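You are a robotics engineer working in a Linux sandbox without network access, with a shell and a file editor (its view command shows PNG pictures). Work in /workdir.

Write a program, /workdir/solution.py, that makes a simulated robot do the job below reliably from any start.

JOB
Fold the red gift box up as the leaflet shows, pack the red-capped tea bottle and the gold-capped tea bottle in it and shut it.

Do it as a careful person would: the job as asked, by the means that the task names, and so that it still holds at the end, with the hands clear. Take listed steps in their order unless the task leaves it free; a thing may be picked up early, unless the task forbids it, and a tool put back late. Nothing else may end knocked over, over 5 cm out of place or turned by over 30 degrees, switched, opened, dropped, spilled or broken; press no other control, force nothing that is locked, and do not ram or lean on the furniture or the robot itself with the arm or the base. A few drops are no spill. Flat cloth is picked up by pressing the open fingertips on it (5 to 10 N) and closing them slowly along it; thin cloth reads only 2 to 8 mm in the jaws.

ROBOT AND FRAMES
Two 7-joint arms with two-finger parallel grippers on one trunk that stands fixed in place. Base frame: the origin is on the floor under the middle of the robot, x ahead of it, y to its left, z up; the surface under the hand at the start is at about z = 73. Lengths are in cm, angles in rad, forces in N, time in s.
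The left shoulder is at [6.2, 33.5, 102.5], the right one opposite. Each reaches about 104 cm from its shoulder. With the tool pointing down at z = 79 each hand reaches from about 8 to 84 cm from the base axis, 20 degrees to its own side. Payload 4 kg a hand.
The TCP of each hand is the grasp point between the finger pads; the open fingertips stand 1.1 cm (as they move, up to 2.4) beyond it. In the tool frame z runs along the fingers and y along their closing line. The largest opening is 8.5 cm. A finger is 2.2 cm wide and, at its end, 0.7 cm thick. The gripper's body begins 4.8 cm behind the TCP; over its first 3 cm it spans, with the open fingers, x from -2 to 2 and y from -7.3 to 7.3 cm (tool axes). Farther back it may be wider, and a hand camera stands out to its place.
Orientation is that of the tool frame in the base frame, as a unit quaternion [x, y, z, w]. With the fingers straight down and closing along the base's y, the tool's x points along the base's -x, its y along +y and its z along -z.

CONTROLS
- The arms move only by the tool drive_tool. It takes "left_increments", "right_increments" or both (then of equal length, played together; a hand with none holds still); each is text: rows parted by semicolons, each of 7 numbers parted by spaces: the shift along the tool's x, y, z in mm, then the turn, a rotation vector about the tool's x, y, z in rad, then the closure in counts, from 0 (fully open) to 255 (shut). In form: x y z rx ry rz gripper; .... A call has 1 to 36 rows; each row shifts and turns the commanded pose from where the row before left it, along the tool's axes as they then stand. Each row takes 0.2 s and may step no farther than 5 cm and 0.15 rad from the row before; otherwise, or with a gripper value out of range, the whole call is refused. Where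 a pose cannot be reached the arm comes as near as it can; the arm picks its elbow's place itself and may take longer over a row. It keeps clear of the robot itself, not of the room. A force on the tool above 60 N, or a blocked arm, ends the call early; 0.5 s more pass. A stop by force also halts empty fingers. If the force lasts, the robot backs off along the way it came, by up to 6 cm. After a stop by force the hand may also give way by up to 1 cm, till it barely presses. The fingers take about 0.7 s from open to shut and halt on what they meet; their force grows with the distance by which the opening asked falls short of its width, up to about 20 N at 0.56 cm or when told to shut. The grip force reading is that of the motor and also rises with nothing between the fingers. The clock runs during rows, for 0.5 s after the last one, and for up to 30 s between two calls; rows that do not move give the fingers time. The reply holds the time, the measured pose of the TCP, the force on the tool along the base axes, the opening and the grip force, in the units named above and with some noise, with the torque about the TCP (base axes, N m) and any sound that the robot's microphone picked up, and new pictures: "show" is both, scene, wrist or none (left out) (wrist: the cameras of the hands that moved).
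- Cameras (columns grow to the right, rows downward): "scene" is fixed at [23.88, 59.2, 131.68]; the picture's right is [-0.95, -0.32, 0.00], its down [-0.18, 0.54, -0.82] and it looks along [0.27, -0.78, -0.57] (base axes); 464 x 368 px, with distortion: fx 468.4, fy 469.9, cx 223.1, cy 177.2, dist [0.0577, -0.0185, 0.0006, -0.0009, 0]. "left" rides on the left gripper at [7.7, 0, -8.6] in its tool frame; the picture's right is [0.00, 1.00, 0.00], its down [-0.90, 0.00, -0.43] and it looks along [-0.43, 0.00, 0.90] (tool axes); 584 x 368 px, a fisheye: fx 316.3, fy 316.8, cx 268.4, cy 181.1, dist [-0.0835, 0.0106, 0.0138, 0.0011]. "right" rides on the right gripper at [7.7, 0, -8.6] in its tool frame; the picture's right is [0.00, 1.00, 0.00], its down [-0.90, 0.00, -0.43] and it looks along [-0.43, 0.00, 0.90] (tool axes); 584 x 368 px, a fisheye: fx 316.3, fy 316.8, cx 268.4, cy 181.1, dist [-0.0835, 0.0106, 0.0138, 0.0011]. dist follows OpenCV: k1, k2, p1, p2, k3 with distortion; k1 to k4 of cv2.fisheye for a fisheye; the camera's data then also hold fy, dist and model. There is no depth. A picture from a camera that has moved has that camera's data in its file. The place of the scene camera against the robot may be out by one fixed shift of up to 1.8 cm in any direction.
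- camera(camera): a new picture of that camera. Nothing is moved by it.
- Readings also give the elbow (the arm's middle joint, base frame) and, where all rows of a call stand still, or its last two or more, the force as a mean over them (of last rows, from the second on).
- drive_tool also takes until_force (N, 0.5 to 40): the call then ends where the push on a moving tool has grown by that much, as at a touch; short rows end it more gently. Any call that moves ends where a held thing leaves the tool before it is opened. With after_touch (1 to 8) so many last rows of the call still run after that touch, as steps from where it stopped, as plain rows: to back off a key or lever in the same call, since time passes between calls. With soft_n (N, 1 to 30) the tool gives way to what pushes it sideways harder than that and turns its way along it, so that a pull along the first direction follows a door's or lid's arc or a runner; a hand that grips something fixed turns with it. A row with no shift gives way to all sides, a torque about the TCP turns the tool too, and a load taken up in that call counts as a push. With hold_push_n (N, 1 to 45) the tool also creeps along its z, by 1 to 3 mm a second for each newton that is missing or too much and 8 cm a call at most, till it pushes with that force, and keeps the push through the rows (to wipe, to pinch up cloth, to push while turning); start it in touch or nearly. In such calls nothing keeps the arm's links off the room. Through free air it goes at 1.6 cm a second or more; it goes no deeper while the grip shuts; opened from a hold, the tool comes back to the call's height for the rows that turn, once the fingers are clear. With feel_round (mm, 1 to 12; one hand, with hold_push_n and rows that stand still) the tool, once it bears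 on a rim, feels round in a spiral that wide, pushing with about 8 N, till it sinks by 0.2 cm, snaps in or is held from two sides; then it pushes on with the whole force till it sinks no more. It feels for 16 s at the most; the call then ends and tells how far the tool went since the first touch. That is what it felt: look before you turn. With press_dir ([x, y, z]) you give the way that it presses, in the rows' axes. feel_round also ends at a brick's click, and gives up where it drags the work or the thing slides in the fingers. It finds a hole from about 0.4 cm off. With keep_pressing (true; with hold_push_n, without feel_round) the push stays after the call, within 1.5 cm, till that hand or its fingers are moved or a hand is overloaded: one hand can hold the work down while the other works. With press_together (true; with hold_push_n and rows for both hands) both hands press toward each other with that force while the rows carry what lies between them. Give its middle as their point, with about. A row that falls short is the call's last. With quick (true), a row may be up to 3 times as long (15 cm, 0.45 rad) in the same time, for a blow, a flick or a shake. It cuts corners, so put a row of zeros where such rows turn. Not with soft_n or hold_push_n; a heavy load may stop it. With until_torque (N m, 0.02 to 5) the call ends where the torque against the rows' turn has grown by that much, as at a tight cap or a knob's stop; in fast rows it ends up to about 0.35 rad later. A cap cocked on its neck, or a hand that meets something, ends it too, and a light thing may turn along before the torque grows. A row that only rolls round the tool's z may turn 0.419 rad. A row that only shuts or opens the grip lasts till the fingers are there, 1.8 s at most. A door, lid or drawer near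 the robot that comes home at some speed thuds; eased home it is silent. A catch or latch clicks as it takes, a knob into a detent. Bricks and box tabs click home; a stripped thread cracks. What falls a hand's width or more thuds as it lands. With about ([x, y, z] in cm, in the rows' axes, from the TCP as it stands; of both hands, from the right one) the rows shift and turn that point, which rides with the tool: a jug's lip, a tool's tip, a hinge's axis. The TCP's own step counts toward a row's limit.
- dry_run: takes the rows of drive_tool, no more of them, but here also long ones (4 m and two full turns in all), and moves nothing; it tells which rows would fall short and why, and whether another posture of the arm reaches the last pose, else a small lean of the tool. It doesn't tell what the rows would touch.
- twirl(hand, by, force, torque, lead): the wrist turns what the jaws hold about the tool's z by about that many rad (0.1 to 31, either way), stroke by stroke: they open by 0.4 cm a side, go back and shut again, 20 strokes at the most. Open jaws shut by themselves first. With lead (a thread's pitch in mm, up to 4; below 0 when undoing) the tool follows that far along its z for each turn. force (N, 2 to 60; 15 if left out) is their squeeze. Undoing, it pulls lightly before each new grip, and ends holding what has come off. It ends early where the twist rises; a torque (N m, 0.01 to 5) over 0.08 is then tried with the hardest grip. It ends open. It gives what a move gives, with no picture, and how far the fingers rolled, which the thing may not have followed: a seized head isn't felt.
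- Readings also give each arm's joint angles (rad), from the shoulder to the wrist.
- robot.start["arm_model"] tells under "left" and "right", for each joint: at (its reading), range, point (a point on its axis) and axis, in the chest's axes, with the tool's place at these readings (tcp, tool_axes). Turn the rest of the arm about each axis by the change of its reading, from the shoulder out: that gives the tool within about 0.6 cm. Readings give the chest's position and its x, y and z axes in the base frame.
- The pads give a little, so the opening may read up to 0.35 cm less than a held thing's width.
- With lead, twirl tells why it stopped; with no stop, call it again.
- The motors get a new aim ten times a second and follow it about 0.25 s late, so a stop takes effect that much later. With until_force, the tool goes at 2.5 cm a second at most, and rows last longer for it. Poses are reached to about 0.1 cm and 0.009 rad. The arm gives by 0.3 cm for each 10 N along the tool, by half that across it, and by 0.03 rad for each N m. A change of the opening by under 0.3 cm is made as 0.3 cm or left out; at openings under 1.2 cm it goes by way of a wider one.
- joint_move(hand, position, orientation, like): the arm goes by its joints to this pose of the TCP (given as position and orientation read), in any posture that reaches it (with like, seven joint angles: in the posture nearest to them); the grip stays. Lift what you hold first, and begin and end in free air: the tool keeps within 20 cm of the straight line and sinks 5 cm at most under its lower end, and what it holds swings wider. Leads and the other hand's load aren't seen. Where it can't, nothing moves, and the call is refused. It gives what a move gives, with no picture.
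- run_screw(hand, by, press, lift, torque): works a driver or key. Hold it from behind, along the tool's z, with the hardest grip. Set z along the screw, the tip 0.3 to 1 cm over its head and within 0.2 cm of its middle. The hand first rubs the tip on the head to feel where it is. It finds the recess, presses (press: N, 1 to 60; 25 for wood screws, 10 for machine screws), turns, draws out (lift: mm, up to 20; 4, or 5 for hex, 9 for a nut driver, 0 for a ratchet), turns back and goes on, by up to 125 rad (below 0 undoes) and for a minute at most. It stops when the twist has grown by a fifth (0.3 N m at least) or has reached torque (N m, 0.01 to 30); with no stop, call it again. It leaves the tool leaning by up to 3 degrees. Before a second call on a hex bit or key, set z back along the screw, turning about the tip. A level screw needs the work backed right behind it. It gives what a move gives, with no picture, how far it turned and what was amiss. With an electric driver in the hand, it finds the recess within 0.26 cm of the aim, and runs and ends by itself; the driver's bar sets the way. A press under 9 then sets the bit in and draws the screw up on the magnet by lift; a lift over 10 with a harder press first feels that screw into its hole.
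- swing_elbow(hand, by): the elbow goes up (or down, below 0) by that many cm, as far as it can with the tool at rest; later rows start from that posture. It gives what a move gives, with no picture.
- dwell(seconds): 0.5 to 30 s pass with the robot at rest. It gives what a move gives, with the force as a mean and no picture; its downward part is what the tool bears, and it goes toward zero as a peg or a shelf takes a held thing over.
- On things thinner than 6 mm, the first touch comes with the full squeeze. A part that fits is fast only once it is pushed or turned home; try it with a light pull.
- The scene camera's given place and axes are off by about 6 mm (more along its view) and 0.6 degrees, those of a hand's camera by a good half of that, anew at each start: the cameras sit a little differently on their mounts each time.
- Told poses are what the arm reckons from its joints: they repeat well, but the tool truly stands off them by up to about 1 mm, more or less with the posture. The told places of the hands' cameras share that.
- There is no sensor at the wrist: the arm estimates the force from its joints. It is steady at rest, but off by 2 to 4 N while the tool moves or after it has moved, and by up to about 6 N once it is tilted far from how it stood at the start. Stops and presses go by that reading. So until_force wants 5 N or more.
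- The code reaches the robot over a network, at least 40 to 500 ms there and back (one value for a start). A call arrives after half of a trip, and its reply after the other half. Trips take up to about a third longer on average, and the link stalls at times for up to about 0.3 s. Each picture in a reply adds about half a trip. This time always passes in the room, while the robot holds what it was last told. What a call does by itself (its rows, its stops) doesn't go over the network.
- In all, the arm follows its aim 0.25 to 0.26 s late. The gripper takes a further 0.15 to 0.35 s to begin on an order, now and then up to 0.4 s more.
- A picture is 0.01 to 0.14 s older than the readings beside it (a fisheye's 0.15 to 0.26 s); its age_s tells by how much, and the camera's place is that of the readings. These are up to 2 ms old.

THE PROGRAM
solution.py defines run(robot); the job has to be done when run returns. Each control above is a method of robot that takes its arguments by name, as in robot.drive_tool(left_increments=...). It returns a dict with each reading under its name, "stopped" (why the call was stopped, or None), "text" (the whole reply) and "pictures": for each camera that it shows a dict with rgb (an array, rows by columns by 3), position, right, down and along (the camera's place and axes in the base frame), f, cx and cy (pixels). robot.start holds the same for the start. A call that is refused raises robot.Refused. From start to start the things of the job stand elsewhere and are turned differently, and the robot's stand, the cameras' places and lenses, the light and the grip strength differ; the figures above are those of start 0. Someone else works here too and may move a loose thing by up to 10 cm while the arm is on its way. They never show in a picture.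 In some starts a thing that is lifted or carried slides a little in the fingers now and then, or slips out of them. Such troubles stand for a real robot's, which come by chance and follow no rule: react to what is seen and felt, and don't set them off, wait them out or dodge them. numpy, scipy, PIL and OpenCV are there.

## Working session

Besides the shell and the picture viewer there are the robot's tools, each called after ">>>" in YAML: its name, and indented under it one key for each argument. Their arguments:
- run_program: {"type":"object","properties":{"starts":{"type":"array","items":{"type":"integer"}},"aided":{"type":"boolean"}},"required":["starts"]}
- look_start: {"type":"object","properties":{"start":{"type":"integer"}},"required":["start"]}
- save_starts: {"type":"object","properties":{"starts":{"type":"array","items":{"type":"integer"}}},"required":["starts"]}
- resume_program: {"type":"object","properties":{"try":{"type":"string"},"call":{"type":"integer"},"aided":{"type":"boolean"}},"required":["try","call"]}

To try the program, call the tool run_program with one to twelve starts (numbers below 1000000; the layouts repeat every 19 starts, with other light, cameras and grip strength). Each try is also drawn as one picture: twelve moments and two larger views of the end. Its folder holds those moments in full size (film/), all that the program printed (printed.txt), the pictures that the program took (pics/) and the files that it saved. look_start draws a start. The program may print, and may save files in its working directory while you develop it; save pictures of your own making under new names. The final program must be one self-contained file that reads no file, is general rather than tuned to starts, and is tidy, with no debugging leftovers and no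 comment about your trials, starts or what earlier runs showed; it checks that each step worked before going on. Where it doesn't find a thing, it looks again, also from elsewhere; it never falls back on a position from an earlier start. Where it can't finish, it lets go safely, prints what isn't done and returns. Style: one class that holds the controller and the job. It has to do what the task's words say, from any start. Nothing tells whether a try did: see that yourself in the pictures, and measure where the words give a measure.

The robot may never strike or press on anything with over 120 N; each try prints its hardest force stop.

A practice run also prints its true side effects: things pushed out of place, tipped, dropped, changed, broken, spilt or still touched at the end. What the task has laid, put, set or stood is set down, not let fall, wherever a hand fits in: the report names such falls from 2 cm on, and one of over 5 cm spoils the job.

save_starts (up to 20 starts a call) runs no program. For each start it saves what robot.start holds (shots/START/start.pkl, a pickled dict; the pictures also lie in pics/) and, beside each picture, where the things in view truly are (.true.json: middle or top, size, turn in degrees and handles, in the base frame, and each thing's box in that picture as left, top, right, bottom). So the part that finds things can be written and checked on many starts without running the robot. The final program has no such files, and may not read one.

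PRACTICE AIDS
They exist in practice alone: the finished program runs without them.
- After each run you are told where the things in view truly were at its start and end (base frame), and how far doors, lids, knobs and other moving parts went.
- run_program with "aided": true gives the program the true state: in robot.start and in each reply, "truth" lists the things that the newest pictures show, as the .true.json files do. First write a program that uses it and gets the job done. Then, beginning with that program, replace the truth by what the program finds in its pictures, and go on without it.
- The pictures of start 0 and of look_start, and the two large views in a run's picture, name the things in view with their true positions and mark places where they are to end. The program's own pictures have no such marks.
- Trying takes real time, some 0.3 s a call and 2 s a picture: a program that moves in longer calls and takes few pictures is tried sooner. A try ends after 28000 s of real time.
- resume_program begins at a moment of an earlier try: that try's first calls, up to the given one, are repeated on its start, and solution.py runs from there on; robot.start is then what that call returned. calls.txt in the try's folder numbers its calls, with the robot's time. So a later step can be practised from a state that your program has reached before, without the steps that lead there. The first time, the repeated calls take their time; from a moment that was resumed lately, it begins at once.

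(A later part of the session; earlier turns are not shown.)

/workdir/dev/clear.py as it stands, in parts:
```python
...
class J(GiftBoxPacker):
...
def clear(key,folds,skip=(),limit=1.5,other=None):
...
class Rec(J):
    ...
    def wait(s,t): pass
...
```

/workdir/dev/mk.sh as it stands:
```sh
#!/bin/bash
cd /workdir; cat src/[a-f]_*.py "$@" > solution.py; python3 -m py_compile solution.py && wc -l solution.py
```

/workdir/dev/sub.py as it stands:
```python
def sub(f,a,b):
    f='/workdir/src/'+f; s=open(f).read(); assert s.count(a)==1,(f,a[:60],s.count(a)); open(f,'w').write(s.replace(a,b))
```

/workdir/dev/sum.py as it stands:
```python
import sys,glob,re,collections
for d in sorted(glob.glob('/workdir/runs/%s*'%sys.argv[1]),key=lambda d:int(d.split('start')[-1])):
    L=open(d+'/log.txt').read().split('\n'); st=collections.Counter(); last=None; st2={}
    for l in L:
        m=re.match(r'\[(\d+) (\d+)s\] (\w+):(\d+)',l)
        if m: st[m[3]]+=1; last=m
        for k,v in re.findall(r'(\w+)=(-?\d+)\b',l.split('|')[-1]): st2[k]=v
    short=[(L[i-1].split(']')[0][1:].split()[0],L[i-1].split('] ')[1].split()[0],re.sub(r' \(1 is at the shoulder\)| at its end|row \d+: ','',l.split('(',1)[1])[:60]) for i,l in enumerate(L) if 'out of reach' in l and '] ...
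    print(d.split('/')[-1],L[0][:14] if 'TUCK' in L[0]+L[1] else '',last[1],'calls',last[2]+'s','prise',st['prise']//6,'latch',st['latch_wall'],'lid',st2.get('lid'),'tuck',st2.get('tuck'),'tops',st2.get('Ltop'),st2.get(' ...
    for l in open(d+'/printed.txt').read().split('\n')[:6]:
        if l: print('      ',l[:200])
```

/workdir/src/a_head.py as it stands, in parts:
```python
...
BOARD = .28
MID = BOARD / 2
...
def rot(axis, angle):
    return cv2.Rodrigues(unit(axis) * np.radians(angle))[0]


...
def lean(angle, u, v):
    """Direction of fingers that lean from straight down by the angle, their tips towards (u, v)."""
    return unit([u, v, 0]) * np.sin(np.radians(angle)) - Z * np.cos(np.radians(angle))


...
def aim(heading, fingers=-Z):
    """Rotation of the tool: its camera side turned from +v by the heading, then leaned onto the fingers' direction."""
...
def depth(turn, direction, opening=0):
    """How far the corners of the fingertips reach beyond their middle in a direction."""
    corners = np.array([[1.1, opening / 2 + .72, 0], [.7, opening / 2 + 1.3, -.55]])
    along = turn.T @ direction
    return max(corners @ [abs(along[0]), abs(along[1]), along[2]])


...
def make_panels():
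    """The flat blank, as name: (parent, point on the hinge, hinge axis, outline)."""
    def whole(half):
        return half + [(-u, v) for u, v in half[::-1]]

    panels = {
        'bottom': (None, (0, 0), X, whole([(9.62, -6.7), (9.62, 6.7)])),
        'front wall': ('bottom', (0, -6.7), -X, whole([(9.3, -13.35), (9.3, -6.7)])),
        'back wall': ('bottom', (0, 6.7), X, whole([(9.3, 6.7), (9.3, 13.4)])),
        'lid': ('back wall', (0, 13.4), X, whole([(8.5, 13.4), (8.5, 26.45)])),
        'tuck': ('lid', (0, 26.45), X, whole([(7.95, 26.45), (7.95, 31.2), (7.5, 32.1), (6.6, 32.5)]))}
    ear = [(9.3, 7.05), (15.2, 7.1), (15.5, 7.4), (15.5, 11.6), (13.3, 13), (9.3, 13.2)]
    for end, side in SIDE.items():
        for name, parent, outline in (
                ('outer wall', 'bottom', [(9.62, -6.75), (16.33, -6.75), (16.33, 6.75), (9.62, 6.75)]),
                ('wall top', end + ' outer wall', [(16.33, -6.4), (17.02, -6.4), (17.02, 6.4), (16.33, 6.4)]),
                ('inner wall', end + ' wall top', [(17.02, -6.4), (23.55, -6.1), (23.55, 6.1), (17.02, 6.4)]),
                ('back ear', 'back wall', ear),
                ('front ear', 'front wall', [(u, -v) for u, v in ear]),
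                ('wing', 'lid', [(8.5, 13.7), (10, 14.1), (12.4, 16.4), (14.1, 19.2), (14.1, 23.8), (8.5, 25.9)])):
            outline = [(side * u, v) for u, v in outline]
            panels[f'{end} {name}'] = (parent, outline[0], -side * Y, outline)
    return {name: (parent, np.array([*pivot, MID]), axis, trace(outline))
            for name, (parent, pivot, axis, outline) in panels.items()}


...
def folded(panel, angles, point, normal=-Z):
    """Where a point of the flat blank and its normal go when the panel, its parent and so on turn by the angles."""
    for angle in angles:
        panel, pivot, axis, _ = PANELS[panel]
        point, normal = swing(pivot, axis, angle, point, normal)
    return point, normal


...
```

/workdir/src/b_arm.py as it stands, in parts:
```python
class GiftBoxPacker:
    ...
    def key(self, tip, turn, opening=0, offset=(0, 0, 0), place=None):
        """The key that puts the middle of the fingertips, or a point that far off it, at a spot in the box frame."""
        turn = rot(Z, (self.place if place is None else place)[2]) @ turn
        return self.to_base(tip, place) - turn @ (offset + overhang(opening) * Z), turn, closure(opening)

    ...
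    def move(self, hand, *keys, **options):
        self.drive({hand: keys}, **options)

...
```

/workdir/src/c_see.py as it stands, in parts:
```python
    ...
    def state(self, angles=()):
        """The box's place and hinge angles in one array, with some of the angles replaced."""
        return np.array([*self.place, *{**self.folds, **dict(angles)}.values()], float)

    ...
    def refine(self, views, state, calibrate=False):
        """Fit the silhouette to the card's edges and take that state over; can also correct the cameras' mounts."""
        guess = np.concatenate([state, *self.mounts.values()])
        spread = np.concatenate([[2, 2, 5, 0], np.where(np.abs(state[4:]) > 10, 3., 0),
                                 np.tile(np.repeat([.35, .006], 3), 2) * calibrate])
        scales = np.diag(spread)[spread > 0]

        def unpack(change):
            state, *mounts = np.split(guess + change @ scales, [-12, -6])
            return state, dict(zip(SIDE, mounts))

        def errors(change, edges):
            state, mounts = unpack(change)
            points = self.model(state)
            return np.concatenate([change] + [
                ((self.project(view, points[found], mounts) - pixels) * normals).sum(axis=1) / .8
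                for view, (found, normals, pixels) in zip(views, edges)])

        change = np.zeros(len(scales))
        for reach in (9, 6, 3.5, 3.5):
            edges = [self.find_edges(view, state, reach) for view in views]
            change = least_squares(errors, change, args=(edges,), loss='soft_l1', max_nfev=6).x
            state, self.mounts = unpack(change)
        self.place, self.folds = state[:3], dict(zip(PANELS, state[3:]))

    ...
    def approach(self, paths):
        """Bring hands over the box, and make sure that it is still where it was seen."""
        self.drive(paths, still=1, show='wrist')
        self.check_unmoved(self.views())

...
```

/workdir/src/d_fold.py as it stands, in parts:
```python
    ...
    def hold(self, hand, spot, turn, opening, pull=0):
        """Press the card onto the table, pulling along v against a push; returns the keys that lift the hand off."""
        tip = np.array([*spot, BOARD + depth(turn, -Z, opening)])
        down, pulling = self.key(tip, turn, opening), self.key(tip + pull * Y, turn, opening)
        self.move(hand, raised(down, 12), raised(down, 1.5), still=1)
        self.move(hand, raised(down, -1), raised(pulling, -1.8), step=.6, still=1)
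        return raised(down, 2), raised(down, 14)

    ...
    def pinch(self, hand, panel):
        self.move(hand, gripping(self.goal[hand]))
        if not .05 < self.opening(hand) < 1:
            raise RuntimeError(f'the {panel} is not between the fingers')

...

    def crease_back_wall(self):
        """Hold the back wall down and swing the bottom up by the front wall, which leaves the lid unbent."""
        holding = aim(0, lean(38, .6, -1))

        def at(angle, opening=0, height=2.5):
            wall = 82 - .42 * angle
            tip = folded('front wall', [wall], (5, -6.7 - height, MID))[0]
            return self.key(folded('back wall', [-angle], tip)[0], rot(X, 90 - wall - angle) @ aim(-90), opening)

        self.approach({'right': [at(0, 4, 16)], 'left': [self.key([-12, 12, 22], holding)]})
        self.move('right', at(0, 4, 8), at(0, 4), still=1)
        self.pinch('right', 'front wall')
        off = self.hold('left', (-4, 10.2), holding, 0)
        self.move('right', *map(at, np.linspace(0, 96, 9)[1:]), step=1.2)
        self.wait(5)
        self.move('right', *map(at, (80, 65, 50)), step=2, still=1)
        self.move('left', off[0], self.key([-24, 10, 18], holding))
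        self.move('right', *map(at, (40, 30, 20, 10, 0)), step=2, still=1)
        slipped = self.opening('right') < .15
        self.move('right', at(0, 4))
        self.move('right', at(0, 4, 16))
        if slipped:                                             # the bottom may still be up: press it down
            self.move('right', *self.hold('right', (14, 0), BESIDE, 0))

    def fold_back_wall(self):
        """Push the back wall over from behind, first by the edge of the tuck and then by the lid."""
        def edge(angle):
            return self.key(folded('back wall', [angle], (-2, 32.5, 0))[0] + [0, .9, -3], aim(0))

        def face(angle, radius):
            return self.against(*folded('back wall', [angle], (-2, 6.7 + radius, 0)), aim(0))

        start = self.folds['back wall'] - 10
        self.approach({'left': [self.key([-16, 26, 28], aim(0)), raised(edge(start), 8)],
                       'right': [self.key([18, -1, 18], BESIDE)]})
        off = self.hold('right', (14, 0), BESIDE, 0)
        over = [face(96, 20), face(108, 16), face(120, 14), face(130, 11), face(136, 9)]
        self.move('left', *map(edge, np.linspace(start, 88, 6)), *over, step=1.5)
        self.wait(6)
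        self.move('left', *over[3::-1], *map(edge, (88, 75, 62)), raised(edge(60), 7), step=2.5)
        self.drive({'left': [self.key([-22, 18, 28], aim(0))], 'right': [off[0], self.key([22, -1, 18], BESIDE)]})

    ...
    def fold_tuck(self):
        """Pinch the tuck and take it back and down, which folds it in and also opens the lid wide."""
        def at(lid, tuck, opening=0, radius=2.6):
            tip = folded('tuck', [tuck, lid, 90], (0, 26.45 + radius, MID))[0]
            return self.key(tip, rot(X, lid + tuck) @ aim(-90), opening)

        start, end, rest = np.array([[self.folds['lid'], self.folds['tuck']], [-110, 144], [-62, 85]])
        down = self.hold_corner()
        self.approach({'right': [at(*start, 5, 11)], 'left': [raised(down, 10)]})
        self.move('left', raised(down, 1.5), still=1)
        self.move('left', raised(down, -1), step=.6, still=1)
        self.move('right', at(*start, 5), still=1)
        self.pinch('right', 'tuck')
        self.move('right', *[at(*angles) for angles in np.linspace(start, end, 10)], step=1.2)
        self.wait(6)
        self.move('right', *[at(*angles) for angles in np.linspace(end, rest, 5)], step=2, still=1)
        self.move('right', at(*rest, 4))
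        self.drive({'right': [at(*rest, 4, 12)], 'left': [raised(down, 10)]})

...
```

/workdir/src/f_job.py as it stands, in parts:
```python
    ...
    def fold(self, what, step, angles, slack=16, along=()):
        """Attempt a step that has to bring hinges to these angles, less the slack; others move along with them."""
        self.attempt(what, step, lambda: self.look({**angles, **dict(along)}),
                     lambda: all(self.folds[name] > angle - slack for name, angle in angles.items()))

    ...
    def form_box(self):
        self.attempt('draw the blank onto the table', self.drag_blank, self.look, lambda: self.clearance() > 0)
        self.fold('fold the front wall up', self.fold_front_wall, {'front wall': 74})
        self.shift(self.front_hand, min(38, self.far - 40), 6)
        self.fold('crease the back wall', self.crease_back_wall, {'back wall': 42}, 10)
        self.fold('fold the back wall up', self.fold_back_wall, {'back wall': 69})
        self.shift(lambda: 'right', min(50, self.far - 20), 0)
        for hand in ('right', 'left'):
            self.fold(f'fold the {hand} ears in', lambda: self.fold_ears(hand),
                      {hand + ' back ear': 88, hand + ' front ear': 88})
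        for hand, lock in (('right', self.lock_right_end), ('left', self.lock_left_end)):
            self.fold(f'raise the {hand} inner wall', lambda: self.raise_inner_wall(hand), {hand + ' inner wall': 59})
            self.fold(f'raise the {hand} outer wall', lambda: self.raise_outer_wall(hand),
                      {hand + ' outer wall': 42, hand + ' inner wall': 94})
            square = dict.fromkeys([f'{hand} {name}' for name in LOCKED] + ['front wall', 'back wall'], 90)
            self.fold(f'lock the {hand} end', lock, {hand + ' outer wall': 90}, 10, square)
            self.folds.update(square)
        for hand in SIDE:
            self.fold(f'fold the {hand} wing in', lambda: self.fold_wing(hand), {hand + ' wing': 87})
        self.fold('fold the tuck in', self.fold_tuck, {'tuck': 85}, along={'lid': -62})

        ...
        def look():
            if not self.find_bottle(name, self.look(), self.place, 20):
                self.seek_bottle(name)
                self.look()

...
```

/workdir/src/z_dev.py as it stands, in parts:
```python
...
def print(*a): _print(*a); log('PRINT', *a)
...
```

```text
truly, at the start (base frame, cm): red gift box middle [40.4, 4.7, 73.1], turned -124.0 degrees; red-capped tea bottle middle [49.7, 31.6, 80.3], turned -123.0 degrees; red gift box inside top [40.7, 4.5, 73.3], turned -124.0 degrees; gold-capped tea bottle middle [38.1, -32.8, 80.3], turned 96.0 degrees; red bottle cap middle [49.7, 31.6, 87.2], turned -123.0 degrees; gold bottle cap middle [38.1, -32.8, 87.2], turned 96.0 degrees; red gift box right lid wing middle [50.7, -15.7, 73.1], turned to 0.0 degrees (shut 90.0, open 0.0); red gift box right back ear middle [41.6, -11.0, 73.1], turned to 0.0 degrees (shut 90.0, open 0.0); red gift box lid middle [56.8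, -6.6, 73.1], turned to -0.0 degrees (shut 90.0, open 0.0); red gift box left inner wall middle [51.9, 21.5, 73.1], turned to 0.0 degrees (shut 90.0, open 0.0); red gift box left wall top middle [49.8, 18.5, 73.1], turned to 0.0 degrees (shut 90.0, open 0.0); red gift box tuck flap middle [64.7, -11.9, 73.1], turned to -0.0 degrees (shut 90.0, open 0.0); red gift box left outer wall middle [47.8, 15.5, 73.1], turned to 0.0 degrees (shut 90.0, open 0.0); red gift box left front ear middle [39.2, 20.5, 73.1], turned to -0.0 degrees (shut 90.0, open 0.0); red gift box back wall middle [48.7, -1.0, 73.1], turned to -0.0 degrees (shut 90.0, open 0.0); red gift box left back ear middle [55.5, 9.3, 73.1], turned to 0.0 degrees (shut 90.0, open 0.0)
truly, at the end (base frame, cm): red gift box middle [51.0, -0.2, 73.1], turned -91.0 degrees; red gift box left wall top middle [51.2, 9.2, 79.9], turned to 88.2 degrees (shut 90.0, open 0.0); red gift box right wall top middle [50.8, -9.5, 79.9], turned to 88.8 degrees (shut 90.0, open 0.0); red gift box left lid wing middle [51.2, 8.4, 77.1], turned to 89.1 degrees (shut 90.0, open 0.0); red gift box left outer wall middle [51.2, 9.5, 76.5], turned to 89.6 degrees (shut 90.0, open 0.0); red gift box left inner wall middle [51.2, 8.8, 76.6], turned to 91.2 degrees (shut 90.0, open 0.0); red gift box right lid wing middle [50.8, -8.7, 77.1], turned to 89.1 degrees (shut 90.0, open 0.0); red gift box right outer wall middle [50.8, -9.8, 76.5], turned to 89.6 degrees (shut 90.0, open 0.0); red gift box right inner wall middle [50.8, -9.1, 76.6], turned to 90.6 degrees (shut 90.0, open 0.0); red gift box lid middle [51.0, -0.2, 79.6], turned to 90.9 degrees (shut 90.0, open 0.0); red gift box front wall middle [44.2, 0.0, 76.5], turned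 to 89.2 degrees (shut 90.0, open 0.0); red gift box back wall middle [57.6, -0.3, 76.5], turned to 91.1 degrees (shut 90.0, open 0.0); gift box leaflet middle [84.8, -0.4, 86.3], turned -90.0 degrees
truly, parts that move: red gift box right lid wing turns from 90 (shut) to 0 (open) degrees: 0 at the start, -3 to 149.4 on the way, 89.1 at the end; red gift box right back ear turns from 90 (shut) to 0 (open) degrees: 0 at the start, 0 to 146.8 on the way, 89.6 at the end; red gift box lid turns from 90 (shut) to 0 (open) degrees: -0 at the start, -107.9 to 90.9 on the way, 90.9 at the end; red gift box left inner wall turns from 90 (shut) to 0 (open) degrees: 0 at the start, 0 to 154.7 on the way, 91.2 at the end; red gift box left wall top turns from 90 (shut) to 0 (open) degrees: 0 at the start, 0 to 88.3 on the way, 88.2 at the end; red gift box tuck flap turns from 90 (shut) to 0 (open) degrees: -0 at the start, -0 to 142.2 on the way, 88.8 at the end; red gift box left outer wall turns from 90 (shut) to 0 (open) degrees: 0 at the start, 0 to 90.5 on the way, 89.6 at the end; red gift box left front ear turns from 90 (shut) to 0 (open) degrees: -0 at the start, -2.4 to 151 on the way, 89.6 at the end
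The box is folded up, packed with both bottles and shut.

start 12: the program ran to its end; ended at 396 s after 162 calls; force stops 0; side effects: none; picture: runs/088_start12/film.png
truly, at the start (base frame, cm): red gift box middle [41.5, 5.2, 73.1], turned -87.0 degrees; red-capped tea bottle middle [52.2, 29.7, 80.3], turned 90.0 degrees; red gift box inside top [41.9, 5.2, 73.3], turned -87.0 degrees; gold-capped tea bottle middle [59.8, -26.5, 80.3], turned 177.0 degrees; red bottle cap middle [52.2, 29.7, 87.2], turned 90.0 degrees; gold bottle cap middle [59.8, -26.5, 87.2], turned 177.0 degrees; red gift box right back ear middle [52.0, -6.7, 73.1], turned to 0.0 degrees (shut 90.0, open 0.0); red gift box right wall top middle [42.3, -11.5, 73.1], turned to 0.0 degrees (shut 90.0, open 0.0); red gift box right inner wall middle [42.5, -15.1, 73.1], turned to 0.0 degrees (shut 90.0, open 0.0); red gift box right outer wall middle [42.1, -7.8, 73.1], turned to 0.0 degrees (shut 90.0, open 0.0); red gift box right lid wing middle [62.1, -4.9, 73.1], turned to 0.0 degrees (shut 90.0, open 0.0); red gift box left back ear middle [50.8, 17.9, 73.1], turned to 0.0 degrees (shut 90.0, open 0.0); red gift box left inner wall middle [40.5, 25.4, 73.1], turned to 0.0 degrees (shut 90.0, open 0.0); red gift box back wall middle [51.5, 5.6, 73.1], turned to -0.0 degrees (shut 90.0, open 0.0); red gift box left lid wing middle [61.0, 17.1, 73.1], turned to 0.0 degrees (shut 90.0, open 0.0); red gift box left wall top middle [40.7, 21.8, 73.1], turned to 0.0 degrees (shut 90.0, open 0.0)
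truly, at the end (base frame, cm): red gift box middle [37.7, 6.1, 77.6], turned -89.0 degrees; red-capped tea bottle middle [62.9, 45.0, 80.3], turned 90.0 degrees; red gift box inside top [38.1, 6.1, 77.4], turned -89.0 degrees; gold-capped tea bottle middle [62.9, -44.1, 80.3], turned -179.0 degrees; red gift box left front ear middle [33.6, 18.3, 84.9], turned to -0.0 degrees (shut 90.0, open 0.0); red gift box right front ear middle [34.1, -6.3, 85.0], turned to -0.0 degrees (shut 90.0, open 0.0); red gift box front wall middle [33.9, 6.0, 85.0], turned to 71.2 degrees (shut 90.0, open 0.0); red gift box left inner wall middle [37.4, 26.4, 77.7], turned to -0.0 degrees (shut 90.0, open 0.0); red gift box left wall top middle [37.5, 22.7, 77.7], turned to 0.0 degrees (shut 90.0, open 0.0); red gift box right inner wall middle [38.1, -14.2, 77.7], turned to -0.0 degrees (shut 90.0, open 0.0); red gift box right wall top middle [38.0, -10.6, 77.6], turned to -0.0 degrees (shut 90.0, open 0.0); red gift box left outer wall middle [37.5, 19.1, 77.6], turned to 0.8 degrees (shut 90.0, open 0.0); red gift box right outer wall middle [37.9, -6.9, 77.6], turned to 0.5 degrees (shut 90.0, open 0.0); red gift box right back ear middle [46.2, -6.1, 73.2], turned to 0.0 degrees (shut 90.0, open 0.0); red gift box left back ear middle [45.8, 18.5, 73.2], turned to 0.6 degrees (shut 90.0, open 0.0); red gift box right lid wing middle [56.3, -4.6, 73.2], turned to 0.0 degrees (shut 90.0, open 0.0)
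truly, parts that move: red gift box right back ear turns from 90 (shut) to 0 (open) degrees: 0 at the start, 0 to 0 on the way, 0 at the end; red gift box right wall top turns from 90 (shut) to 0 (open) degrees: 0 at the start, 0 to 0 on the way, -0 at the end; red gift box right inner wall turns from 90 (shut) to 0 (open) degrees: 0 at the start, 0 to 0 on the way, -0 at the end; red gift box right outer wall turns from 90 (shut) to 0 (open) degrees: 0 at the start, 0 to 0.6 on the way, 0.5 at the end; red gift box right lid wing turns from 90 (shut) to 0 (open) degrees: 0 at the start, 0 to 0 on the way, 0 at the end; red gift box left back ear turns from 90 (shut) to 0 (open) degrees: 0 at the start, 0 to 0.6 on the way, 0.6 at the end; red gift box left inner wall turns from 90 (shut) to 0 (open) degrees: 0 at the start, 0 to 0 on the way, -0 at the end; red gift box back wall turns from 90 (shut) to 0 (open) degrees: -0 at the start, -0 to 89.7 on the way, 40.5 at the end
While trying to crease the back wall: a pose was out of reach.
While trying to crease the back wall: the box has moved.
While trying to crease the back wall: the box has moved.
While trying to crease the back wall: the box has moved.
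While trying to crease the back wall: the box has moved.
While trying to crease the back wall: the box has moved.
While trying to crease the back wall: the box has moved.
Stopped: could not crease the back wall. Not done: fold the box up, pack the bottles, shut the box.
```

```bash
cd /workdir && python3 dev/sum.py 088 | grep -v "While\|Stopped" | cut -c1-260; for s in 12 8 1; do grep -A1 "crease_back_wall" runs/088_start$s/log.txt | head -12 | cut -c1-260; grep "V table" runs/088_start$s/log.txt | cut -c1-30; done; ls dev; cat dev/clear.py
```

```text
088_start1  451 calls 1209s prise 6 latch 26 lid 88 tuck 88 tops 93 90 short 1 [('88', 'crease_back_wall:738', 'joint 6; short by 1.0 cm and 0.035 rad)')]
       The box is folded up, packed with both bottles and shut.
088_start3  142 calls 388s prise 2 latch 0 lid None tuck None tops None None short 15 [('87', 'crease_back_wall:738', 'joint 6; short by 0.5 cm and 0.017 rad)'), ('88', 'crease_back_wall:738', 'joint 6; short by 1.6 cm and 0.052 rad)'), ('89', 'withdraw:363', 
088_start4  147 calls 351s prise 2 latch 0 lid None tuck None tops None None short 16 [('87', 'crease_back_wall:738', 'joint 6; short by 0.5 cm and 0.017 rad)'), ('88', 'crease_back_wall:738', 'joint 6; short by 1.0 cm and 0.07 rad)'), ('89', 'crease_back_wall
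088_start5  160 calls 344s prise 2 latch 0 lid None tuck None tops None None short 15 [('87', 'crease_back_wall:738', 'joint 6; short by 0.5 cm and 0.017 rad)'), ('88', 'crease_back_wall:738', 'joint 6; short by 1.6 cm and 0.052 rad)'), ('89', 'withdraw:363', 
088_start8  450 calls 1091s prise 6 latch 27 lid 89 tuck 88 tops 88 89 short 1 [('87', 'crease_back_wall:738', 'joint 6; short by 1.0 cm and 0.035 rad)')]
       The box is folded up, packed with both bottles and shut.
088_start12  162 calls 396s prise 2 latch 0 lid None tuck None tops None None short 18 [('100', 'crease_back_wall:738', 'joint 6; short by 0.4 cm and 0.017 rad)'), ('101', 'crease_back_wall:738', 'joint 6; short by 1.5 cm and 0.052 rad)'), ('102', 'withdraw:36
088_start14  145 calls 369s prise 2 latch 0 lid None tuck None tops None None short 14 [('89', 'crease_back_wall:738', 'joint 6; short by 1.1 cm and 0.035 rad)'), ('90', 'withdraw:363', 'joint 6; short by 0.9 cm and 0.017 rad)'), ('91', 'withdraw:363', 'joint 
088_start21  145 calls 356s prise 2 latch 0 lid None tuck None tops None None short 18 [('87', 'crease_back_wall:738', 'joint 6; short by 0.5 cm and 0.017 rad)'), ('88', 'crease_back_wall:738', 'joint 6; short by 1.6 cm and 0.052 rad)'), ('89', 'withdraw:363',
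088_start104  153 calls 353s prise 2 latch 0 lid None tuck None tops None None short 18 [('95', 'crease_back_wall:738', 'joint 6; short by 0.4 cm and 0.017 rad)'), ('96', 'crease_back_wall:738', 'joint 6; short by 1.6 cm and 0.07 rad)'), ('97', 'withdraw:363',
088_start813  142 calls 337s prise 2 latch 0 lid None tuck None tops None None short 15 [('87', 'crease_back_wall:738', 'joint 6; short by 1.0 cm and 0.07 rad)'), ('88', 'crease_back_wall:738', 'joint 6; short by 2.2 cm and 0.105 rad)'), ('89', 'withdraw:363',
088_start873  152 calls 342s prise 2 latch 0 lid None tuck None tops None None short 17 [('95', 'crease_back_wall:738', 'joint 6; short by 0.5 cm and 0.017 rad)'), ('96', 'crease_back_wall:738', 'joint 6; short by 1.6 cm and 0.07 rad)'), ('97', 'withdraw:363',
088_start893  469 calls 1230s prise 6 latch 37 lid 88 tuck 88 tops 92 88 short 0 []
       The box is folded up, packed with both bottles and shut.
[96 222s] crease_back_wall:735 R(5.0 -7.1 2.5) F(-1 -1 0) o3.99 | 
[97 224s] pinch:659 R(5.0 -7.1 2.4) F(-2 -1 0) o0.27 | fwall=82
--
[100 234s] crease_back_wall:738 R(5.2 8.4 15.2) F(3 -1 -3) o0.33 J6=2.06 | @42.3,5.9,-89 t89 bwall=89 fwall=45
   ! right hand out of reach, approached as far as the arm can: row 23 (row 23: joint 6 at its end (1 is at the shoulder); short by 0.4 cm and 0.017 rad)
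[101 235s] crease_back_wall:738 R(5.2 8.5 15.2) F(3 -0 -4) o0.33 J6=2.07 | @42.4,5.8,-89 t90
   ! right hand out of reach, approached as far as the arm can: row 1 (row 1: joint 6 at its end (1 is at the shoulder); short by 1.5 cm and 0.052 rad)
    V table 25.0 75.5 {'left':
[83 187s] crease_back_wall:735 R(5.0 -7.0 2.6) F(-2 1 1) o4.00 | 
[84 189s] pinch:659 R(5.0 -7.0 2.5) F(-3 1 1) o0.29 | fwall=82
--
[87 198s] crease_back_wall:738 R(5.1 8.7 15.2) F(1 -1 -5) o0.32 J6=2.07 | @42.3,5.8,-89 t90 bwall=90 fwall=45
   ! right hand out of reach, approached as far as the arm can: row 24 (row 24: joint 6 at its end (1 is at the shoulder); short by 1.0 cm and 0.035 rad)
[88 204s] crease_back_wall:739 | 
[89 206s] crease_back_wall:740 R(4.9 -0.8 12.9) F(6 1 -1) o0.29 | @37.9,6.1,-91 t52 bwall=52 fwall=59
[90 208s] crease_back_wall:741 L(-24.0 10.0 18.0) F(2 0 0) | @37.9,6.2,-91 t51
[91 211s] crease_back_wall:742 R(4.4 -6.9 2.6) F(-0 -1 0) o0.29 J7=-2.96 | @35.7,6.3,-92 bwall=39 fwall=82
[92 212s] crease_back_wall:744 R(4.4 -6.9 2.6) F(-1 -0 0) o4.00 J7=-2.94 | fwall=79
[93 214s] crease_back_wall:745 R(4.6 -8.8 16.0) F(-0 -0 0) o4.00 | 
[94 218s] rise:339 L(-17.4 -4.6 31.6) F(-0 1 0) J4=2.33 R(17.4 2.7 32.3) F(-2 1 0) | 
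    V table 24.5 75.5 {'left':
[84 216s] crease_back_wall:735 R(5.0 -7.0 2.6) F(1 2 0) o4.01 | 
[85 218s] pinch:659 R(5.0 -7.0 2.5) F(2 3 1) o0.29 | fwall=82
--
[88 228s] crease_back_wall:738 R(5.2 8.9 15.2) F(2 -3 -6) o0.32 J6=2.07 | @41.9,5.8,-89 t90 bwall=90 fwall=45
   ! right hand out of reach, approached as far as the arm can: row 24 (row 24: joint 6 at its end (1 is at the shoulder); short by 1.0 cm and 0.035 rad)
[89 234s] crease_back_wall:739 | 
[90 236s] crease_back_wall:740 R(4.9 -0.9 12.9) F(7 -2 -1) o0.29 | @37.4,6.1,-91 t51 bwall=51 fwall=60
[91 238s] crease_back_wall:741 L(-24.0 10.0 18.1) F(2 0 -0) | @37.5,6.3,-91 t51
[92 242s] crease_back_wall:742 R(4.4 -6.9 2.5) F(-1 2 4) o0.29 J7=-2.97 | @35.2,6.5,-91 bwall=39 fwall=82
[93 243s] crease_back_wall:744 R(4.5 -6.9 2.5) F(-1 1 2) o4.01 J7=-2.97 | fwall=80
[94 245s] crease_back_wall:745 R(4.6 -8.8 15.9) F(-0 1 -3) o4.01 | 
[95 249s] rise:339 L(-17.4 -4.6 31.6) F(1 -1 1) J4=2.34 R(17.4 2.7 32.3) F(-2 1 -0) | 
    V table 25.0 75.0 {'left':
c_see_old.py
cam.py
clear.py
crease.py
data.py
e1.py
inbox.py
job.py
job_v1.py
kin.py
last.sh
lay.py
lib0.py
mk.sh
mont.py
post.py
prise.py
r.py
sim.py
smoke.py
src_early_flaps
st_back.pkl
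sub.py
sum.py
t1.py
t2.py
t3.py
vt.py
z_dev_truth.py
"""Clearance between my model of the hand and the panels (box frame)."""
import glob
exec(''.join(open(f).read() for f in sorted(glob.glob('/workdir/src/[a-f]_*.py'))))
from scipy.spatial import ConvexHull
def disc(y,z,r,x): return [(a*x,y+r*np.cos(t),z+r*np.sin(t)) for a in(-1,1) for t in np.arange(8)*np.pi/4+np.pi/8]
def ring(r,z): return [(r*np.cos(t),r*np.sin(t),z) for t in np.arange(10)*np.pi/5]
def box(lo,hi): return grid(*zip(lo,hi)).reshape(-1,3)
_c={}
def parts(o):
    o=round(o,1)
    if o in _c: return _c[o]
    dy,dz=o/2-4.26,overhang(o)-1.1
    P={'palm':ring(3.75,-10.2)+ring(3.75,-14)+[(a*1.6,b*2.3,-4.9) for a in(-1,1) for b in(-1,1)]+[(a*1.6,b*4.2,-8.2) for a in(-1,1) for b in(-1,1)],
       'wrist':ring(3.9,-14)+ring(4.2,-33),'plug':box([-5.6,-1.7,-12.4],[-3,1.7,-8.4]),
       'cam':[(a,b*1.3,c) for a,c in((6.3,-9.1),(8.6,-8.0),(9.9,-10.8),(7.7,-11.9),(3.7,-12.8),(3.7,-11.6)) for b in(-1,1)],
       'vis':[(a,b*4.5,c) for a,c in((3,-15),(8.5,-16),(8.5,-19),(3,-22)) for b in(-1,1)]}
    for s in(1,-1):
        m=lambda V:np.array(V,float)*[1,s,1]; sh=np.array([0,dy,dz])
        P['pad%d'%s]=m(box([-1.1,4.26,-2.65],[1.1,4.98,1.1])+sh)
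        P['back%d'%s]=m(np.array([(a*.7,b,c) for a in(-1,1) for b in(4.9,5.55) for c in(.55,-3)]+disc(5.02,-3.35,.55,1.3)+disc(6.82,-4,.5,1.3))+sh)
        P['link%d'%s]=m(disc(1.32,-7.75,.6,1.9)+disc(5.02+dy,-3.35+dz,.55,1.7))
        k=(6.21-.6*(1-o/8.5),-8.76+2.2*(1-o/8.5))
        P['coup%d'%s]=m(disc(*k,.55,1.6)+disc(6.82+dy,-4+dz,.5,1.6))
    _c[o]={n:ConvexHull(np.array(V,float)).equations for n,V in P.items()},{n:np.array(V,float) for n,V in P.items()}; return _c[o]
FILL={}
for n,(p,pv,ax,ol) in PANELS.items():
    g=grid(np.arange(-24,24,.5),np.arange(-14,33,.5),[MID]).reshape(-1,3); FILL[n]=np.vstack([ol,g[[cv2.pointPolygonTest(ol[:,:2].astype(np.float32),(float(a),float(b)),False)>0 for a,b,_ in g]]])
def cloud(folds):
    fr={None:(np.eye(3),np.zeros(3))}; out={}
    for n,(p,pv,ax,ol) in PANELS.items():
        t,s=fr[p]; f=rot(ax,folds.get(n,0)); t,s=fr[n]=t@f,s+t@(pv-f@pv); out[n]=FILL[n]@t.T+s
    return out
class J(GiftBoxPacker):
    def __init__(s,folds={}): s.place=np.zeros(3); s.folds={**dict.fromkeys(PANELS,0.),**folds}
def clear(key,folds,skip=(),limit=1.5,other=None):
    pos,turn,c=key; o=OPEN*(1-c/255); E,V=parts(o); res=[]
    C=cloud(folds)
    if other is not None:
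        V2=parts(OPEN*(1-other[2]/255))[1]
        for n,v in V2.items():
            v=np.vstack([v]+[(1-w)*v[:,None]+w*v[None] for w in ()]); m=(v[:,None]+v[None]).reshape(-1,3)/2
            C['H'+n]=m@other[1].T+other[0]-TABLE*Z
    for pn,pts in C.items():
        q=(pts-(pos-TABLE*Z))@turn; best=(99,'')
        for n,e in E.items():
            if pn in skip and n[:3] in('pad','bac'): continue
            best=min(best,((q@e[:,:3].T+e[:,3]).max(axis=1).min()-MID,n))
        if best[0]<limit: res.append('%s/%s %.1f'%(best[1],pn,best[0]))
    low=min(((v@turn[2]).min()+pos[2]-TABLE,n) for n,v in V.items())
    if low[0]<1: res.append('%s/table %.1f'%(low[1],low[0]))
    return res
import traceback
class Rec(J):
    """plays steps against fixed folds and tells the least clearances of each call"""
    def __init__(s,folds,ignore=(),limit=1.5):
        super().__init__(folds); s.ignore=ignore; s.limit=limit; s.clicks=0; s.readings={'stopped':None}
        B=rot(Z,90); s.place=np.array([0,0,-90.]); L=s.lookouts(); s.goal=dict(L)
    def box(s,k): B=rot(Z,90); return B@k[0],B@k[1],k[2]
    def play(s,rows,**o):
        where=[f for f in traceback.extract_stack()[:-1] if f.name not in('play','drive','move','<lambda>','astride')][-1]; worst={}
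        for i in range(max(map(len,rows.values()))):
            for h,k in rows.items(): s.goal[h]=k[i]
            for h in rows:
                for r in clear(s.box(s.goal[h]),s.folds,limit=s.limit,other=s.box(s.goal[OTHER[h]])):
                    n,d=r.rsplit(' ',1); p=h[0].upper()+':'+n.split('/')[1]
                    if any(w in p for w in s.ignore): continue
                    worst[p]=min(worst.get(p,(99,)),(float(d),n.split('/')[0],i))
        if worst: print('  %s:%d'%(where.name,where.lineno),'; '.join('%s %s %.1f@%d'%(p,w[1],w[0],w[2]) for p,w in worst.items()))
    def approach(s,p): s.drive(p)
    def wait(s,t): pass
    def pinch(s,h,p): s.move(h,gripping(s.goal[h]))
    def opening(s,h): return OPEN*(1-s.goal[h][2]/255)
    def force(s,h): return np.zeros(3)
    def look(s,expected=(),hands=SIDE): s.rise(s.lookouts(hands=hands))
    def watch(s,h): pass
```

```bash
cd /workdir && python3 - <<'E'
import sys,re; sys.path.insert(0,'dev')
from sub import sub
s=open('src/d_fold.py').read()
a=s.index("    def crease_back_wall"); b=s.index("    def fold_back_wall")
s=s[:a]+'''    def crease_back_wall(self):
        """Hold the back wall down and swing the bottom up by the front wall, which leaves the lid unbent."""
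        def at(angle, opening=0, height=2.5):
            wall = np.interp(angle, [start, 96], [82, 34])
            tip = folded('front wall', [wall, angle], (5, -6.7 - height, MID))[0]
            return self.key(tip, rot(X, 90 - wall - angle) @ aim(-90, lean(20, -1, 0)), opening)

        start, holding = self.folds['bottom'], aim(0, lean(38, .6, -1))
        self.approach({'right': [at(start, 4, 16)], 'left': [self.key([-12, 12, 22], holding)]})
        self.move('right', at(start, 4, 8), at(start, 4), still=1)
        self.pinch('right', 'front wall')
        off = self.hold('left', (-4, 10.2), holding, 0)
        self.move('right', *map(at, np.linspace(start, 96, 9)[1:]), step=1.2, loaded=True)
        self.wait(5)
        self.pinch('right', 'front wall')
        self.move('right', *map(at, (80, 65, 50)), step=2, still=1, loaded=True)
        self.move('left', off[0], self.key([-24, 10, 18], holding))
        self.move('right', *map(at, (40, 30, 20, 10, 0)), step=2, still=1, loaded=True)
        self.move('right', at(0, 4))
        self.move('right', at(0, 4, 16))

'''+s[b:]
open('src/d_fold.py','w').write(s)
sub('a_head.py',"'bottom': (None, (0, 0), X,","'bottom': (None, (0, 6.7), -X,")
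sub('a_head.py',"'back wall': ('bottom', (0, 6.7), X,","'back wall': (None, (0, 6.7), X,")
sub('a_head.py','"""The flat blank, as name: (parent, point on the hinge, hinge axis, outline)."""','"""The flat blank, as name: (parent or None for the table, point on the hinge, hinge axis, outline)."""')
sub('c_see.py',"[[2, 2, 5, 0], np.where(np.abs(state[4:]) > 10, 3., 0),","[[2, 2, 5], np.where(np.abs(state[3:]) > 10, 3., 0),")
sub('f_job.py',"self.crease_back_wall, {'back wall': 42}, 10)\n","self.crease_back_wall, {'back wall': 42}, 10, {'bottom': 0})\n        self.folds['bottom'] = 0\n")
sub('d_fold.py',"""np.linspace(start, end, 10)], step=1.2)
        self.wait(6)
        self.move('right', *[at(*angles) for angles in np.linspace(end, rest, 5)], step=2, still=1)""","""np.linspace(start, end, 10)], step=1.2, loaded=True)
        self.wait(6)
        self.pinch('right', 'tuck')
        self.move('right', *[at(*angles) for angles in np.linspace(end, rest, 5)], step=2, still=1, loaded=True)""")
E
grep -n "approach\|take:" runs/088_start813/log.txt | sed -n '5,14p' | cut -c1-140; sed -n '/^\[88 /,/^\[104 /p' runs/088_start813/log.txt | cut -c1-170 | grep -v "^   !" | tail -9
cat > /tmp/c3.py <<'E'
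exec(open('/workdir/dev/clear.py').read())
s=J()
holding=aim(0, lean(38, .6, -1)); H=s.key([-4,10.2,BOARD+depth(holding,-Z,0)],holding)
for angle in (0,20,40,60,80,96):
    wall = np.interp(angle, [0, 96], [82, 34])
    tip = folded('front wall', [wall, angle], (5, -6.7 - 2.5, MID))[0]
    k=s.key(tip, rot(X, 90 - wall - angle) @ aim(-90, lean(20, -1, 0)), 0)
    print(angle, clear(k,{'front wall':wall,'bottom':angle},skip=['front wall'],limit=3,other=H))
E
python3 /tmp/c3.py
```

```text
36:[31 75s] take:574 L(-30.7 -17.4 37.8) F(2 1 -1) R(28.4 17.2 37.8) F(-0 2 -1) | 
50:[43 96s] take:574 L(-30.7 -17.4 37.8) F(1 0 -1) R(28.4 17.2 37.8) F(-2 1 -1) | 
55:[47 104s] take:574 L(-9.7 -11.9 31.5) F(2 -0 1) R(16.8 12.0 32.4) F(-1 1 -2) | 
57:[48 107s] approach:599 L(-13.0 -16.0 22.0) F(1 1 1) R(-2.5 2.0 20.0) F(-1 1 0) | 
81:[71 152s] take:574 L(-9.8 -11.9 31.5) F(2 0 -1) R(16.8 12.1 32.4) F(-1 1 0) | 
83:[72 157s] approach:599 L(-5.0 -8.9 16.0) F(-1 -1 -0) o4.00 | 
93:[81 177s] take:574 L(-17.4 -4.5 31.5) F(1 1 1) R(17.6 2.7 32.4) F(1 2 0) | 
95:[82 181s] approach:599 L(-12.0 12.0 22.0) F(4 -1 -1) J6=1.95 R(5.0 -9.0 15.9) F(0 0 -1) o4.00 | 
102:   ! right hand out of reach, approached as far as the arm can: row 23 (row 23: joint 6 at its end (1 is at the shoulder); short by 1.0 
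104:   ! right hand out of reach, approached as far as the arm can: row 1 (row 1: joint 6 at its end (1 is at the shoulder); short by 2.2 cm
[96 206s] withdraw:363 L(-5.0 11.8 6.1) F(1 -2 0) R(5.4 10.0 20.3) F(-0 1 -0) J6=2.05 | 
[97 207s] withdraw:363 L(-4.9 11.8 6.7) F(2 -2 -0) R(5.4 9.9 20.5) F(0 0 -1) J6=2.05 | 
[98 208s] withdraw:363 L(-4.9 11.8 7.5) F(1 -2 0) R(5.4 10.1 20.7) F(1 -0 -1) J6=2.05 | 
[99 209s] withdraw:363 L(-4.9 11.8 8.2) F(1 -1 0) R(5.4 10.0 20.9) F(2 1 -0) J6=2.05 | 
[100 210s] withdraw:363 L(-5.0 11.7 8.5) F(1 -0 0) R(5.4 10.0 21.0) F(1 0 0) J6=2.05 | 
[101 210s] withdraw:363 L(-5.0 11.9 8.7) F(0 -0 0) R(5.5 9.9 21.1) F(-0 1 0) J6=2.05 | 
[102 215s] rise:339 L(-17.5 -4.6 31.4) F(1 -1 -1) R(17.6 2.4 31.8) F(1 3 -0) | 
[103 216s] straighten:346 L(-17.4 -4.4 31.6) F(0 -0 -0) | 
[104 222s] straighten:346 R(17.6 2.7 32.4) F(-1 1 0) | 
0 ['pad-1/bottom 1.6', 'link1/front wall 0.1', 'link-1/right front ear 0.9']
20 ['pad-1/bottom 1.6', 'link1/front wall 0.1', 'link-1/right front ear 0.9']
40 ['pad-1/bottom 1.6', 'link-1/front wall 0.1', 'link-1/right front ear 0.9']
60 ['pad-1/bottom 1.6', 'link-1/front wall 0.1', 'link-1/right front ear 0.9']
80 ['pad-1/bottom 1.6', 'link1/front wall 0.1', 'link1/right front ear 0.9']
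96 ['pad-1/bottom 1.6', 'link-1/front wall 0.1', 'link-1/right front ear 0.9']
```

```bash
cd /workdir && python3 - <<'E'
import sys,re; sys.path.insert(0,'dev')
from sub import sub
sub('d_fold.py',"def at(angle, opening=0, height=2.5):","def at(angle, opening=0, height=3):")
sub('d_fold.py',"aim(0, lean(38, .6, -1))","aim(0, lean(38, .9, -1))")
E
sed -i 's/38, .6/38, .9/; s/- 2.5/- 3/' /tmp/c3.py; echo "    print('   L', clear(H,{'front wall':wall,'bottom':angle},skip=['back wall'],limit=3))" >> /tmp/c3.py; python3 /tmp/c3.py | tail -4
cat > /tmp/r.py <<'E'
@guarded
def run(robot):
    s = self = resume(robot, '088_start813', 81); s.far = 80
    s.look({'back wall': 42, 'bottom': 0})
    self.fold('crease the back wall', self.crease_back_wall, {'back wall': 42}, 10, {'bottom': 0})
    self.folds['bottom'] = 0
    self.fold('fold the back wall up', self.fold_back_wall, {'back wall': 69})
E
dev/mk.sh src/z_dev.py src/r.py /tmp/r.py
```

```text
80 ['pad-1/bottom 2.1', 'link1/front wall 0.1', 'link1/right front ear 1.0']
   L ['pad-1/bottom 1.6', 'coup-1/back wall 2.2', 'pad-1/lid 1.7', 'back-1/left back ear 2.3', 'coup-1/left wing 2.0', 'pad-1/table 0.3']
96 ['pad-1/bottom 2.1', 'link-1/front wall 0.1', 'link-1/right front ear 1.0']
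   L ['plug/bottom 1.6', 'plug/front wall 1.1', 'coup-1/back wall 2.2', 'pad-1/lid 1.7', 'plug/left outer wall 1.5', 'back-1/left back ear 2.3', 'plug/left front ear 1.1', 'coup-1/left wing 2.0', 'pad-1/table 0.3']
1362 solution.py
```

>>> resume_program:
  try: "088_start813"
  call: 101
  aided: true

```text
start 813: the program ran to its end; ended at 305 s after 36 calls; force stops 0; side effects: none; picture: runs/089_start813/film.png
truly, at the start (base frame, cm): red gift box middle [49.3, -1.0, 73.1], turned -120.0 degrees; red-capped tea bottle middle [52.1, 32.2, 80.3], turned 71.0 degrees; red gift box inside top [49.7, -1.2, 73.3], turned -120.0 degrees; gold-capped tea bottle middle [56.6, -32.2, 80.3], turned 78.0 degrees; red bottle cap middle [52.1, 32.2, 87.2], turned 71.0 degrees; gold bottle cap middle [56.6, -32.2, 87.2], turned 78.0 degrees; red gift box left front ear middle [47.0, 14.6, 73.1], turned to -0.0 degrees (shut 90.0, open 0.0); red gift box left inner wall middle [59.6, 16.5, 73.1], turned to 0.0 degrees (shut 90.0, open 0.0); red gift box left wall top middle [57.8, 13.4, 73.1], turned to 0.0 degrees (shut 90.0, open 0.0); red gift box right back ear middle [51.7, -16.7, 73.1], turned to 0.0 degrees (shut 90.0, open 0.0); red gift box left outer wall middle [55.9, 10.2, 73.1], turned to 0.0 degrees (shut 90.0, open 0.0); red gift box right inner wall middle [39.1, -18.5, 73.1], turned to 0.0 degrees (shut 90.0, open 0.0); red gift box right wall top middle [40.9, -15.4, 73.1], turned to 0.0 degrees (shut 90.0, open 0.0); red gift box right lid wing middle [61.1, -20.7, 73.1], turned to 0.0 degrees (shut 90.0, open 0.0); red gift box right outer wall middle [42.8, -12.2, 73.1], turned to 0.0 degrees (shut 90.0, open 0.0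); red gift box front wall middle [40.7, 4.1, 73.1], turned to 0.0 degrees (shut 90.0, open 0.0)
truly, at the end (base frame, cm): red gift box middle [38.6, 6.2, 73.2], turned -89.0 degrees; red-capped tea bottle middle [62.9, 45.1, 80.3], turned 71.0 degrees; red gift box inside top [39.0, 6.2, 73.3], turned -89.0 degrees; gold-capped tea bottle middle [62.8, -44.1, 80.3], turned 78.0 degrees; red gift box right lid wing middle [49.1, -4.6, 86.0], turned to 0.1 degrees (shut 90.0, open 0.0); red gift box tuck flap middle [51.2, 6.5, 95.1], turned to 0.7 degrees (shut 90.0, open 0.0); red gift box left lid wing middle [48.6, 17.5, 86.0], turned to 0.3 degrees (shut 90.0, open 0.0); red gift box lid middle [48.8, 6.4, 85.9], turned to 1.2 degrees (shut 90.0, open 0.0); red gift box left front ear middle [30.5, 18.4, 76.2], turned to -0.0 degrees (shut 90.0, open 0.0); red gift box right back ear middle [46.4, -5.9, 76.2], turned to -0.3 degrees (shut 90.0, open 0.0); red gift box right front ear middle [31.1, -6.3, 76.2], turned to -0.0 degrees (shut 90.0, open 0.0); red gift box left back ear middle [45.9, 18.7, 76.2], turned to -0.3 degrees (shut 90.0, open 0.0); red gift box left inner wall middle [38.1, 26.5, 73.2], turned to 0.0 degrees (shut 90.0, open 0.0); red gift box left wall top middle [38.2, 22.9, 73.1], turned to -0.0 degrees (shut 90.0, open 0.0); red gift box left outer wall middle [38.3, 19.2, 73.1], turned to -0.0 degrees (shut 90.0, open 0.0); red gift box right inner wall middle [39.0, -14.1, 73.2], turned to -0.0 degrees (shut 90.0, open 0.0)
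truly, parts that move: red gift box left front ear turns from 90 (shut) to 0 (open) degrees: -0 at the start, -0 to -0 on the way, -0 at the end; red gift box left inner wall turns from 90 (shut) to 0 (open) degrees: 0 at the start, 0 to 0 on the way, 0 at the end; red gift box left wall top turns from 90 (shut) to 0 (open) degrees: 0 at the start, 0 to 0 on the way, -0 at the end; red gift box right back ear turns from 90 (shut) to 0 (open) degrees: 0 at the start, -0.3 to 0.3 on the way, -0.3 at the end; red gift box left outer wall turns from 90 (shut) to 0 (open) degrees: 0 at the start, 0 to 0.9 on the way, -0 at the end; red gift box right inner wall turns from 90 (shut) to 0 (open) degrees: 0 at the start, 0 to 0 on the way, -0 at the end; red gift box right wall top turns from 90 (shut) to 0 (open) degrees: 0 at the start, 0 to 0.5 on the way, 0.5 at the end; red gift box right lid wing turns from 90 (shut) to 0 (open) degrees: 0 at the start, 0 to 0.1 on the way, 0.1 at the end
```

```bash
cd /workdir && grep -v "straighten\|rise\|taken" runs/089_start813/log.txt | cut -c1-170
```

```text
[82 0s] resume:1334 | @40.1,6.2,-89 t40 bwall=39 fwall=71 gol@62.8,-44.1,80.3 red@62.9,45.1,80.3
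[83 0s] resume:1334 | 
[84 0s] resume:1334 | 
[88 223s] take:574 L(-17.5 -4.4 31.6) F(2 -2 0) R(17.6 2.7 32.4) F(-1 1 -0) | 
    V box 38.5,6.1,271.3 err -1.59 -0.13 0.3 agree 0.63 bottom=40(40) bwall=0(39)
[89 227s] approach:599 L(-12.1 12.0 22.0) F(0 0 -1) J6=1.87 R(5.0 4.7 22.3) F(-0 -0 0) o4.00 | 
    V hover shift 0.38 gain 1.006
[90 229s] crease_back_wall:734 R(5.0 -2.1 11.2) F(-0 0 -0) o4.00 | 
[91 230s] pinch:659 R(5.0 -2.2 11.1) F(-0 -0 0) o0.28 | fwall=82
[92 232s] hold:638 L(-4.1 10.2 2.5) F(2 -0 -1) | 
[93 235s] hold:639 L(-4.0 10.1 0.8) F(-5 -8 30) | 
[94 238s] crease_back_wall:737 R(5.0 9.9 15.7) F(-0 -2 -7) o0.32 J6=1.88 | @46.0,6.2,-88 t95 bwall=94 fwall=35 lid=2
[95 244s] crease_back_wall:738 | 
[96 245s] pinch:659 R(5.0 9.9 15.7) F(-0 -1 -7) o0.32 J6=1.87 | 
[97 247s] crease_back_wall:740 R(5.0 -0.1 13.0) F(-1 7 -6) o0.32 | @41.2,6.2,-89 t52 bwall=51 fwall=70
[98 249s] crease_back_wall:741 L(-24.1 10.0 18.0) F(1 0 -0) | @40.9,6.1,-89 t52
[99 253s] crease_back_wall:742 R(5.0 -7.1 3.1) F(2 1 1) o0.28 | @38.6,6.2,-89 t1 bwall=42 fwall=81
[100 254s] crease_back_wall:743 R(5.0 -7.1 3.2) F(1 1 -0) o4.00 | @38.5,6.2,-89 fwall=71
[101 257s] crease_back_wall:744 R(5.1 -9.0 16.0) F(0 2 -1) o4.00 | 
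[105 265s] take:574 L(-17.6 -4.1 31.5) F(2 -2 -1) R(17.5 2.4 32.4) F(1 3 -0) | 
    V box 38.4,6.1,271.3 err -0.15 -0.09 0.3 agree 0.76 bottom=-4(-4) bwall=42(42)
[106 269s] approach:599 L(-2.0 29.6 18.6) F(1 0 -1) R(18.1 -1.0 18.0) F(-1 2 1) | lid=-0
    V hover shift 0.00 gain 1.000
[107 271s] hold:638 R(14.0 -0.0 2.5) F(1 2 1) | 
[108 274s] hold:639 R(14.0 0.0 0.6) F(4 -3 32) | 
[109 281s] fold_back_wall:759 L(-2.0 0.7 12.9) F(1 1 1) | bwall=116 lid=7
[110 283s] fold_back_wall:759 L(-2.0 0.9 7.1) F(0 -1 1) | bwall=134 lid=6
[111 290s] fold_back_wall:760 | 
[112 295s] fold_back_wall:761 L(-1.9 20.6 26.4) F(-1 -0 -1) | bwall=74 lid=1
[113 298s] fold_back_wall:762 L(-22.0 18.0 28.0) F(0 -1 -1) R(22.0 -1.0 18.0) F(-1 2 0) | 
[117 305s] take:574 L(-17.6 -4.1 31.6) F(0 -1 -2) R(17.5 2.3 32.5) F(-1 2 0) | 
    V box 38.5,6.1,271.3 err -0.12 -0.09 0.3 agree 0.78 bwall=75(74)
```

```bash
cd /workdir && dev/mk.sh src/z_dev.py
```

```text
1331 solution.py
```

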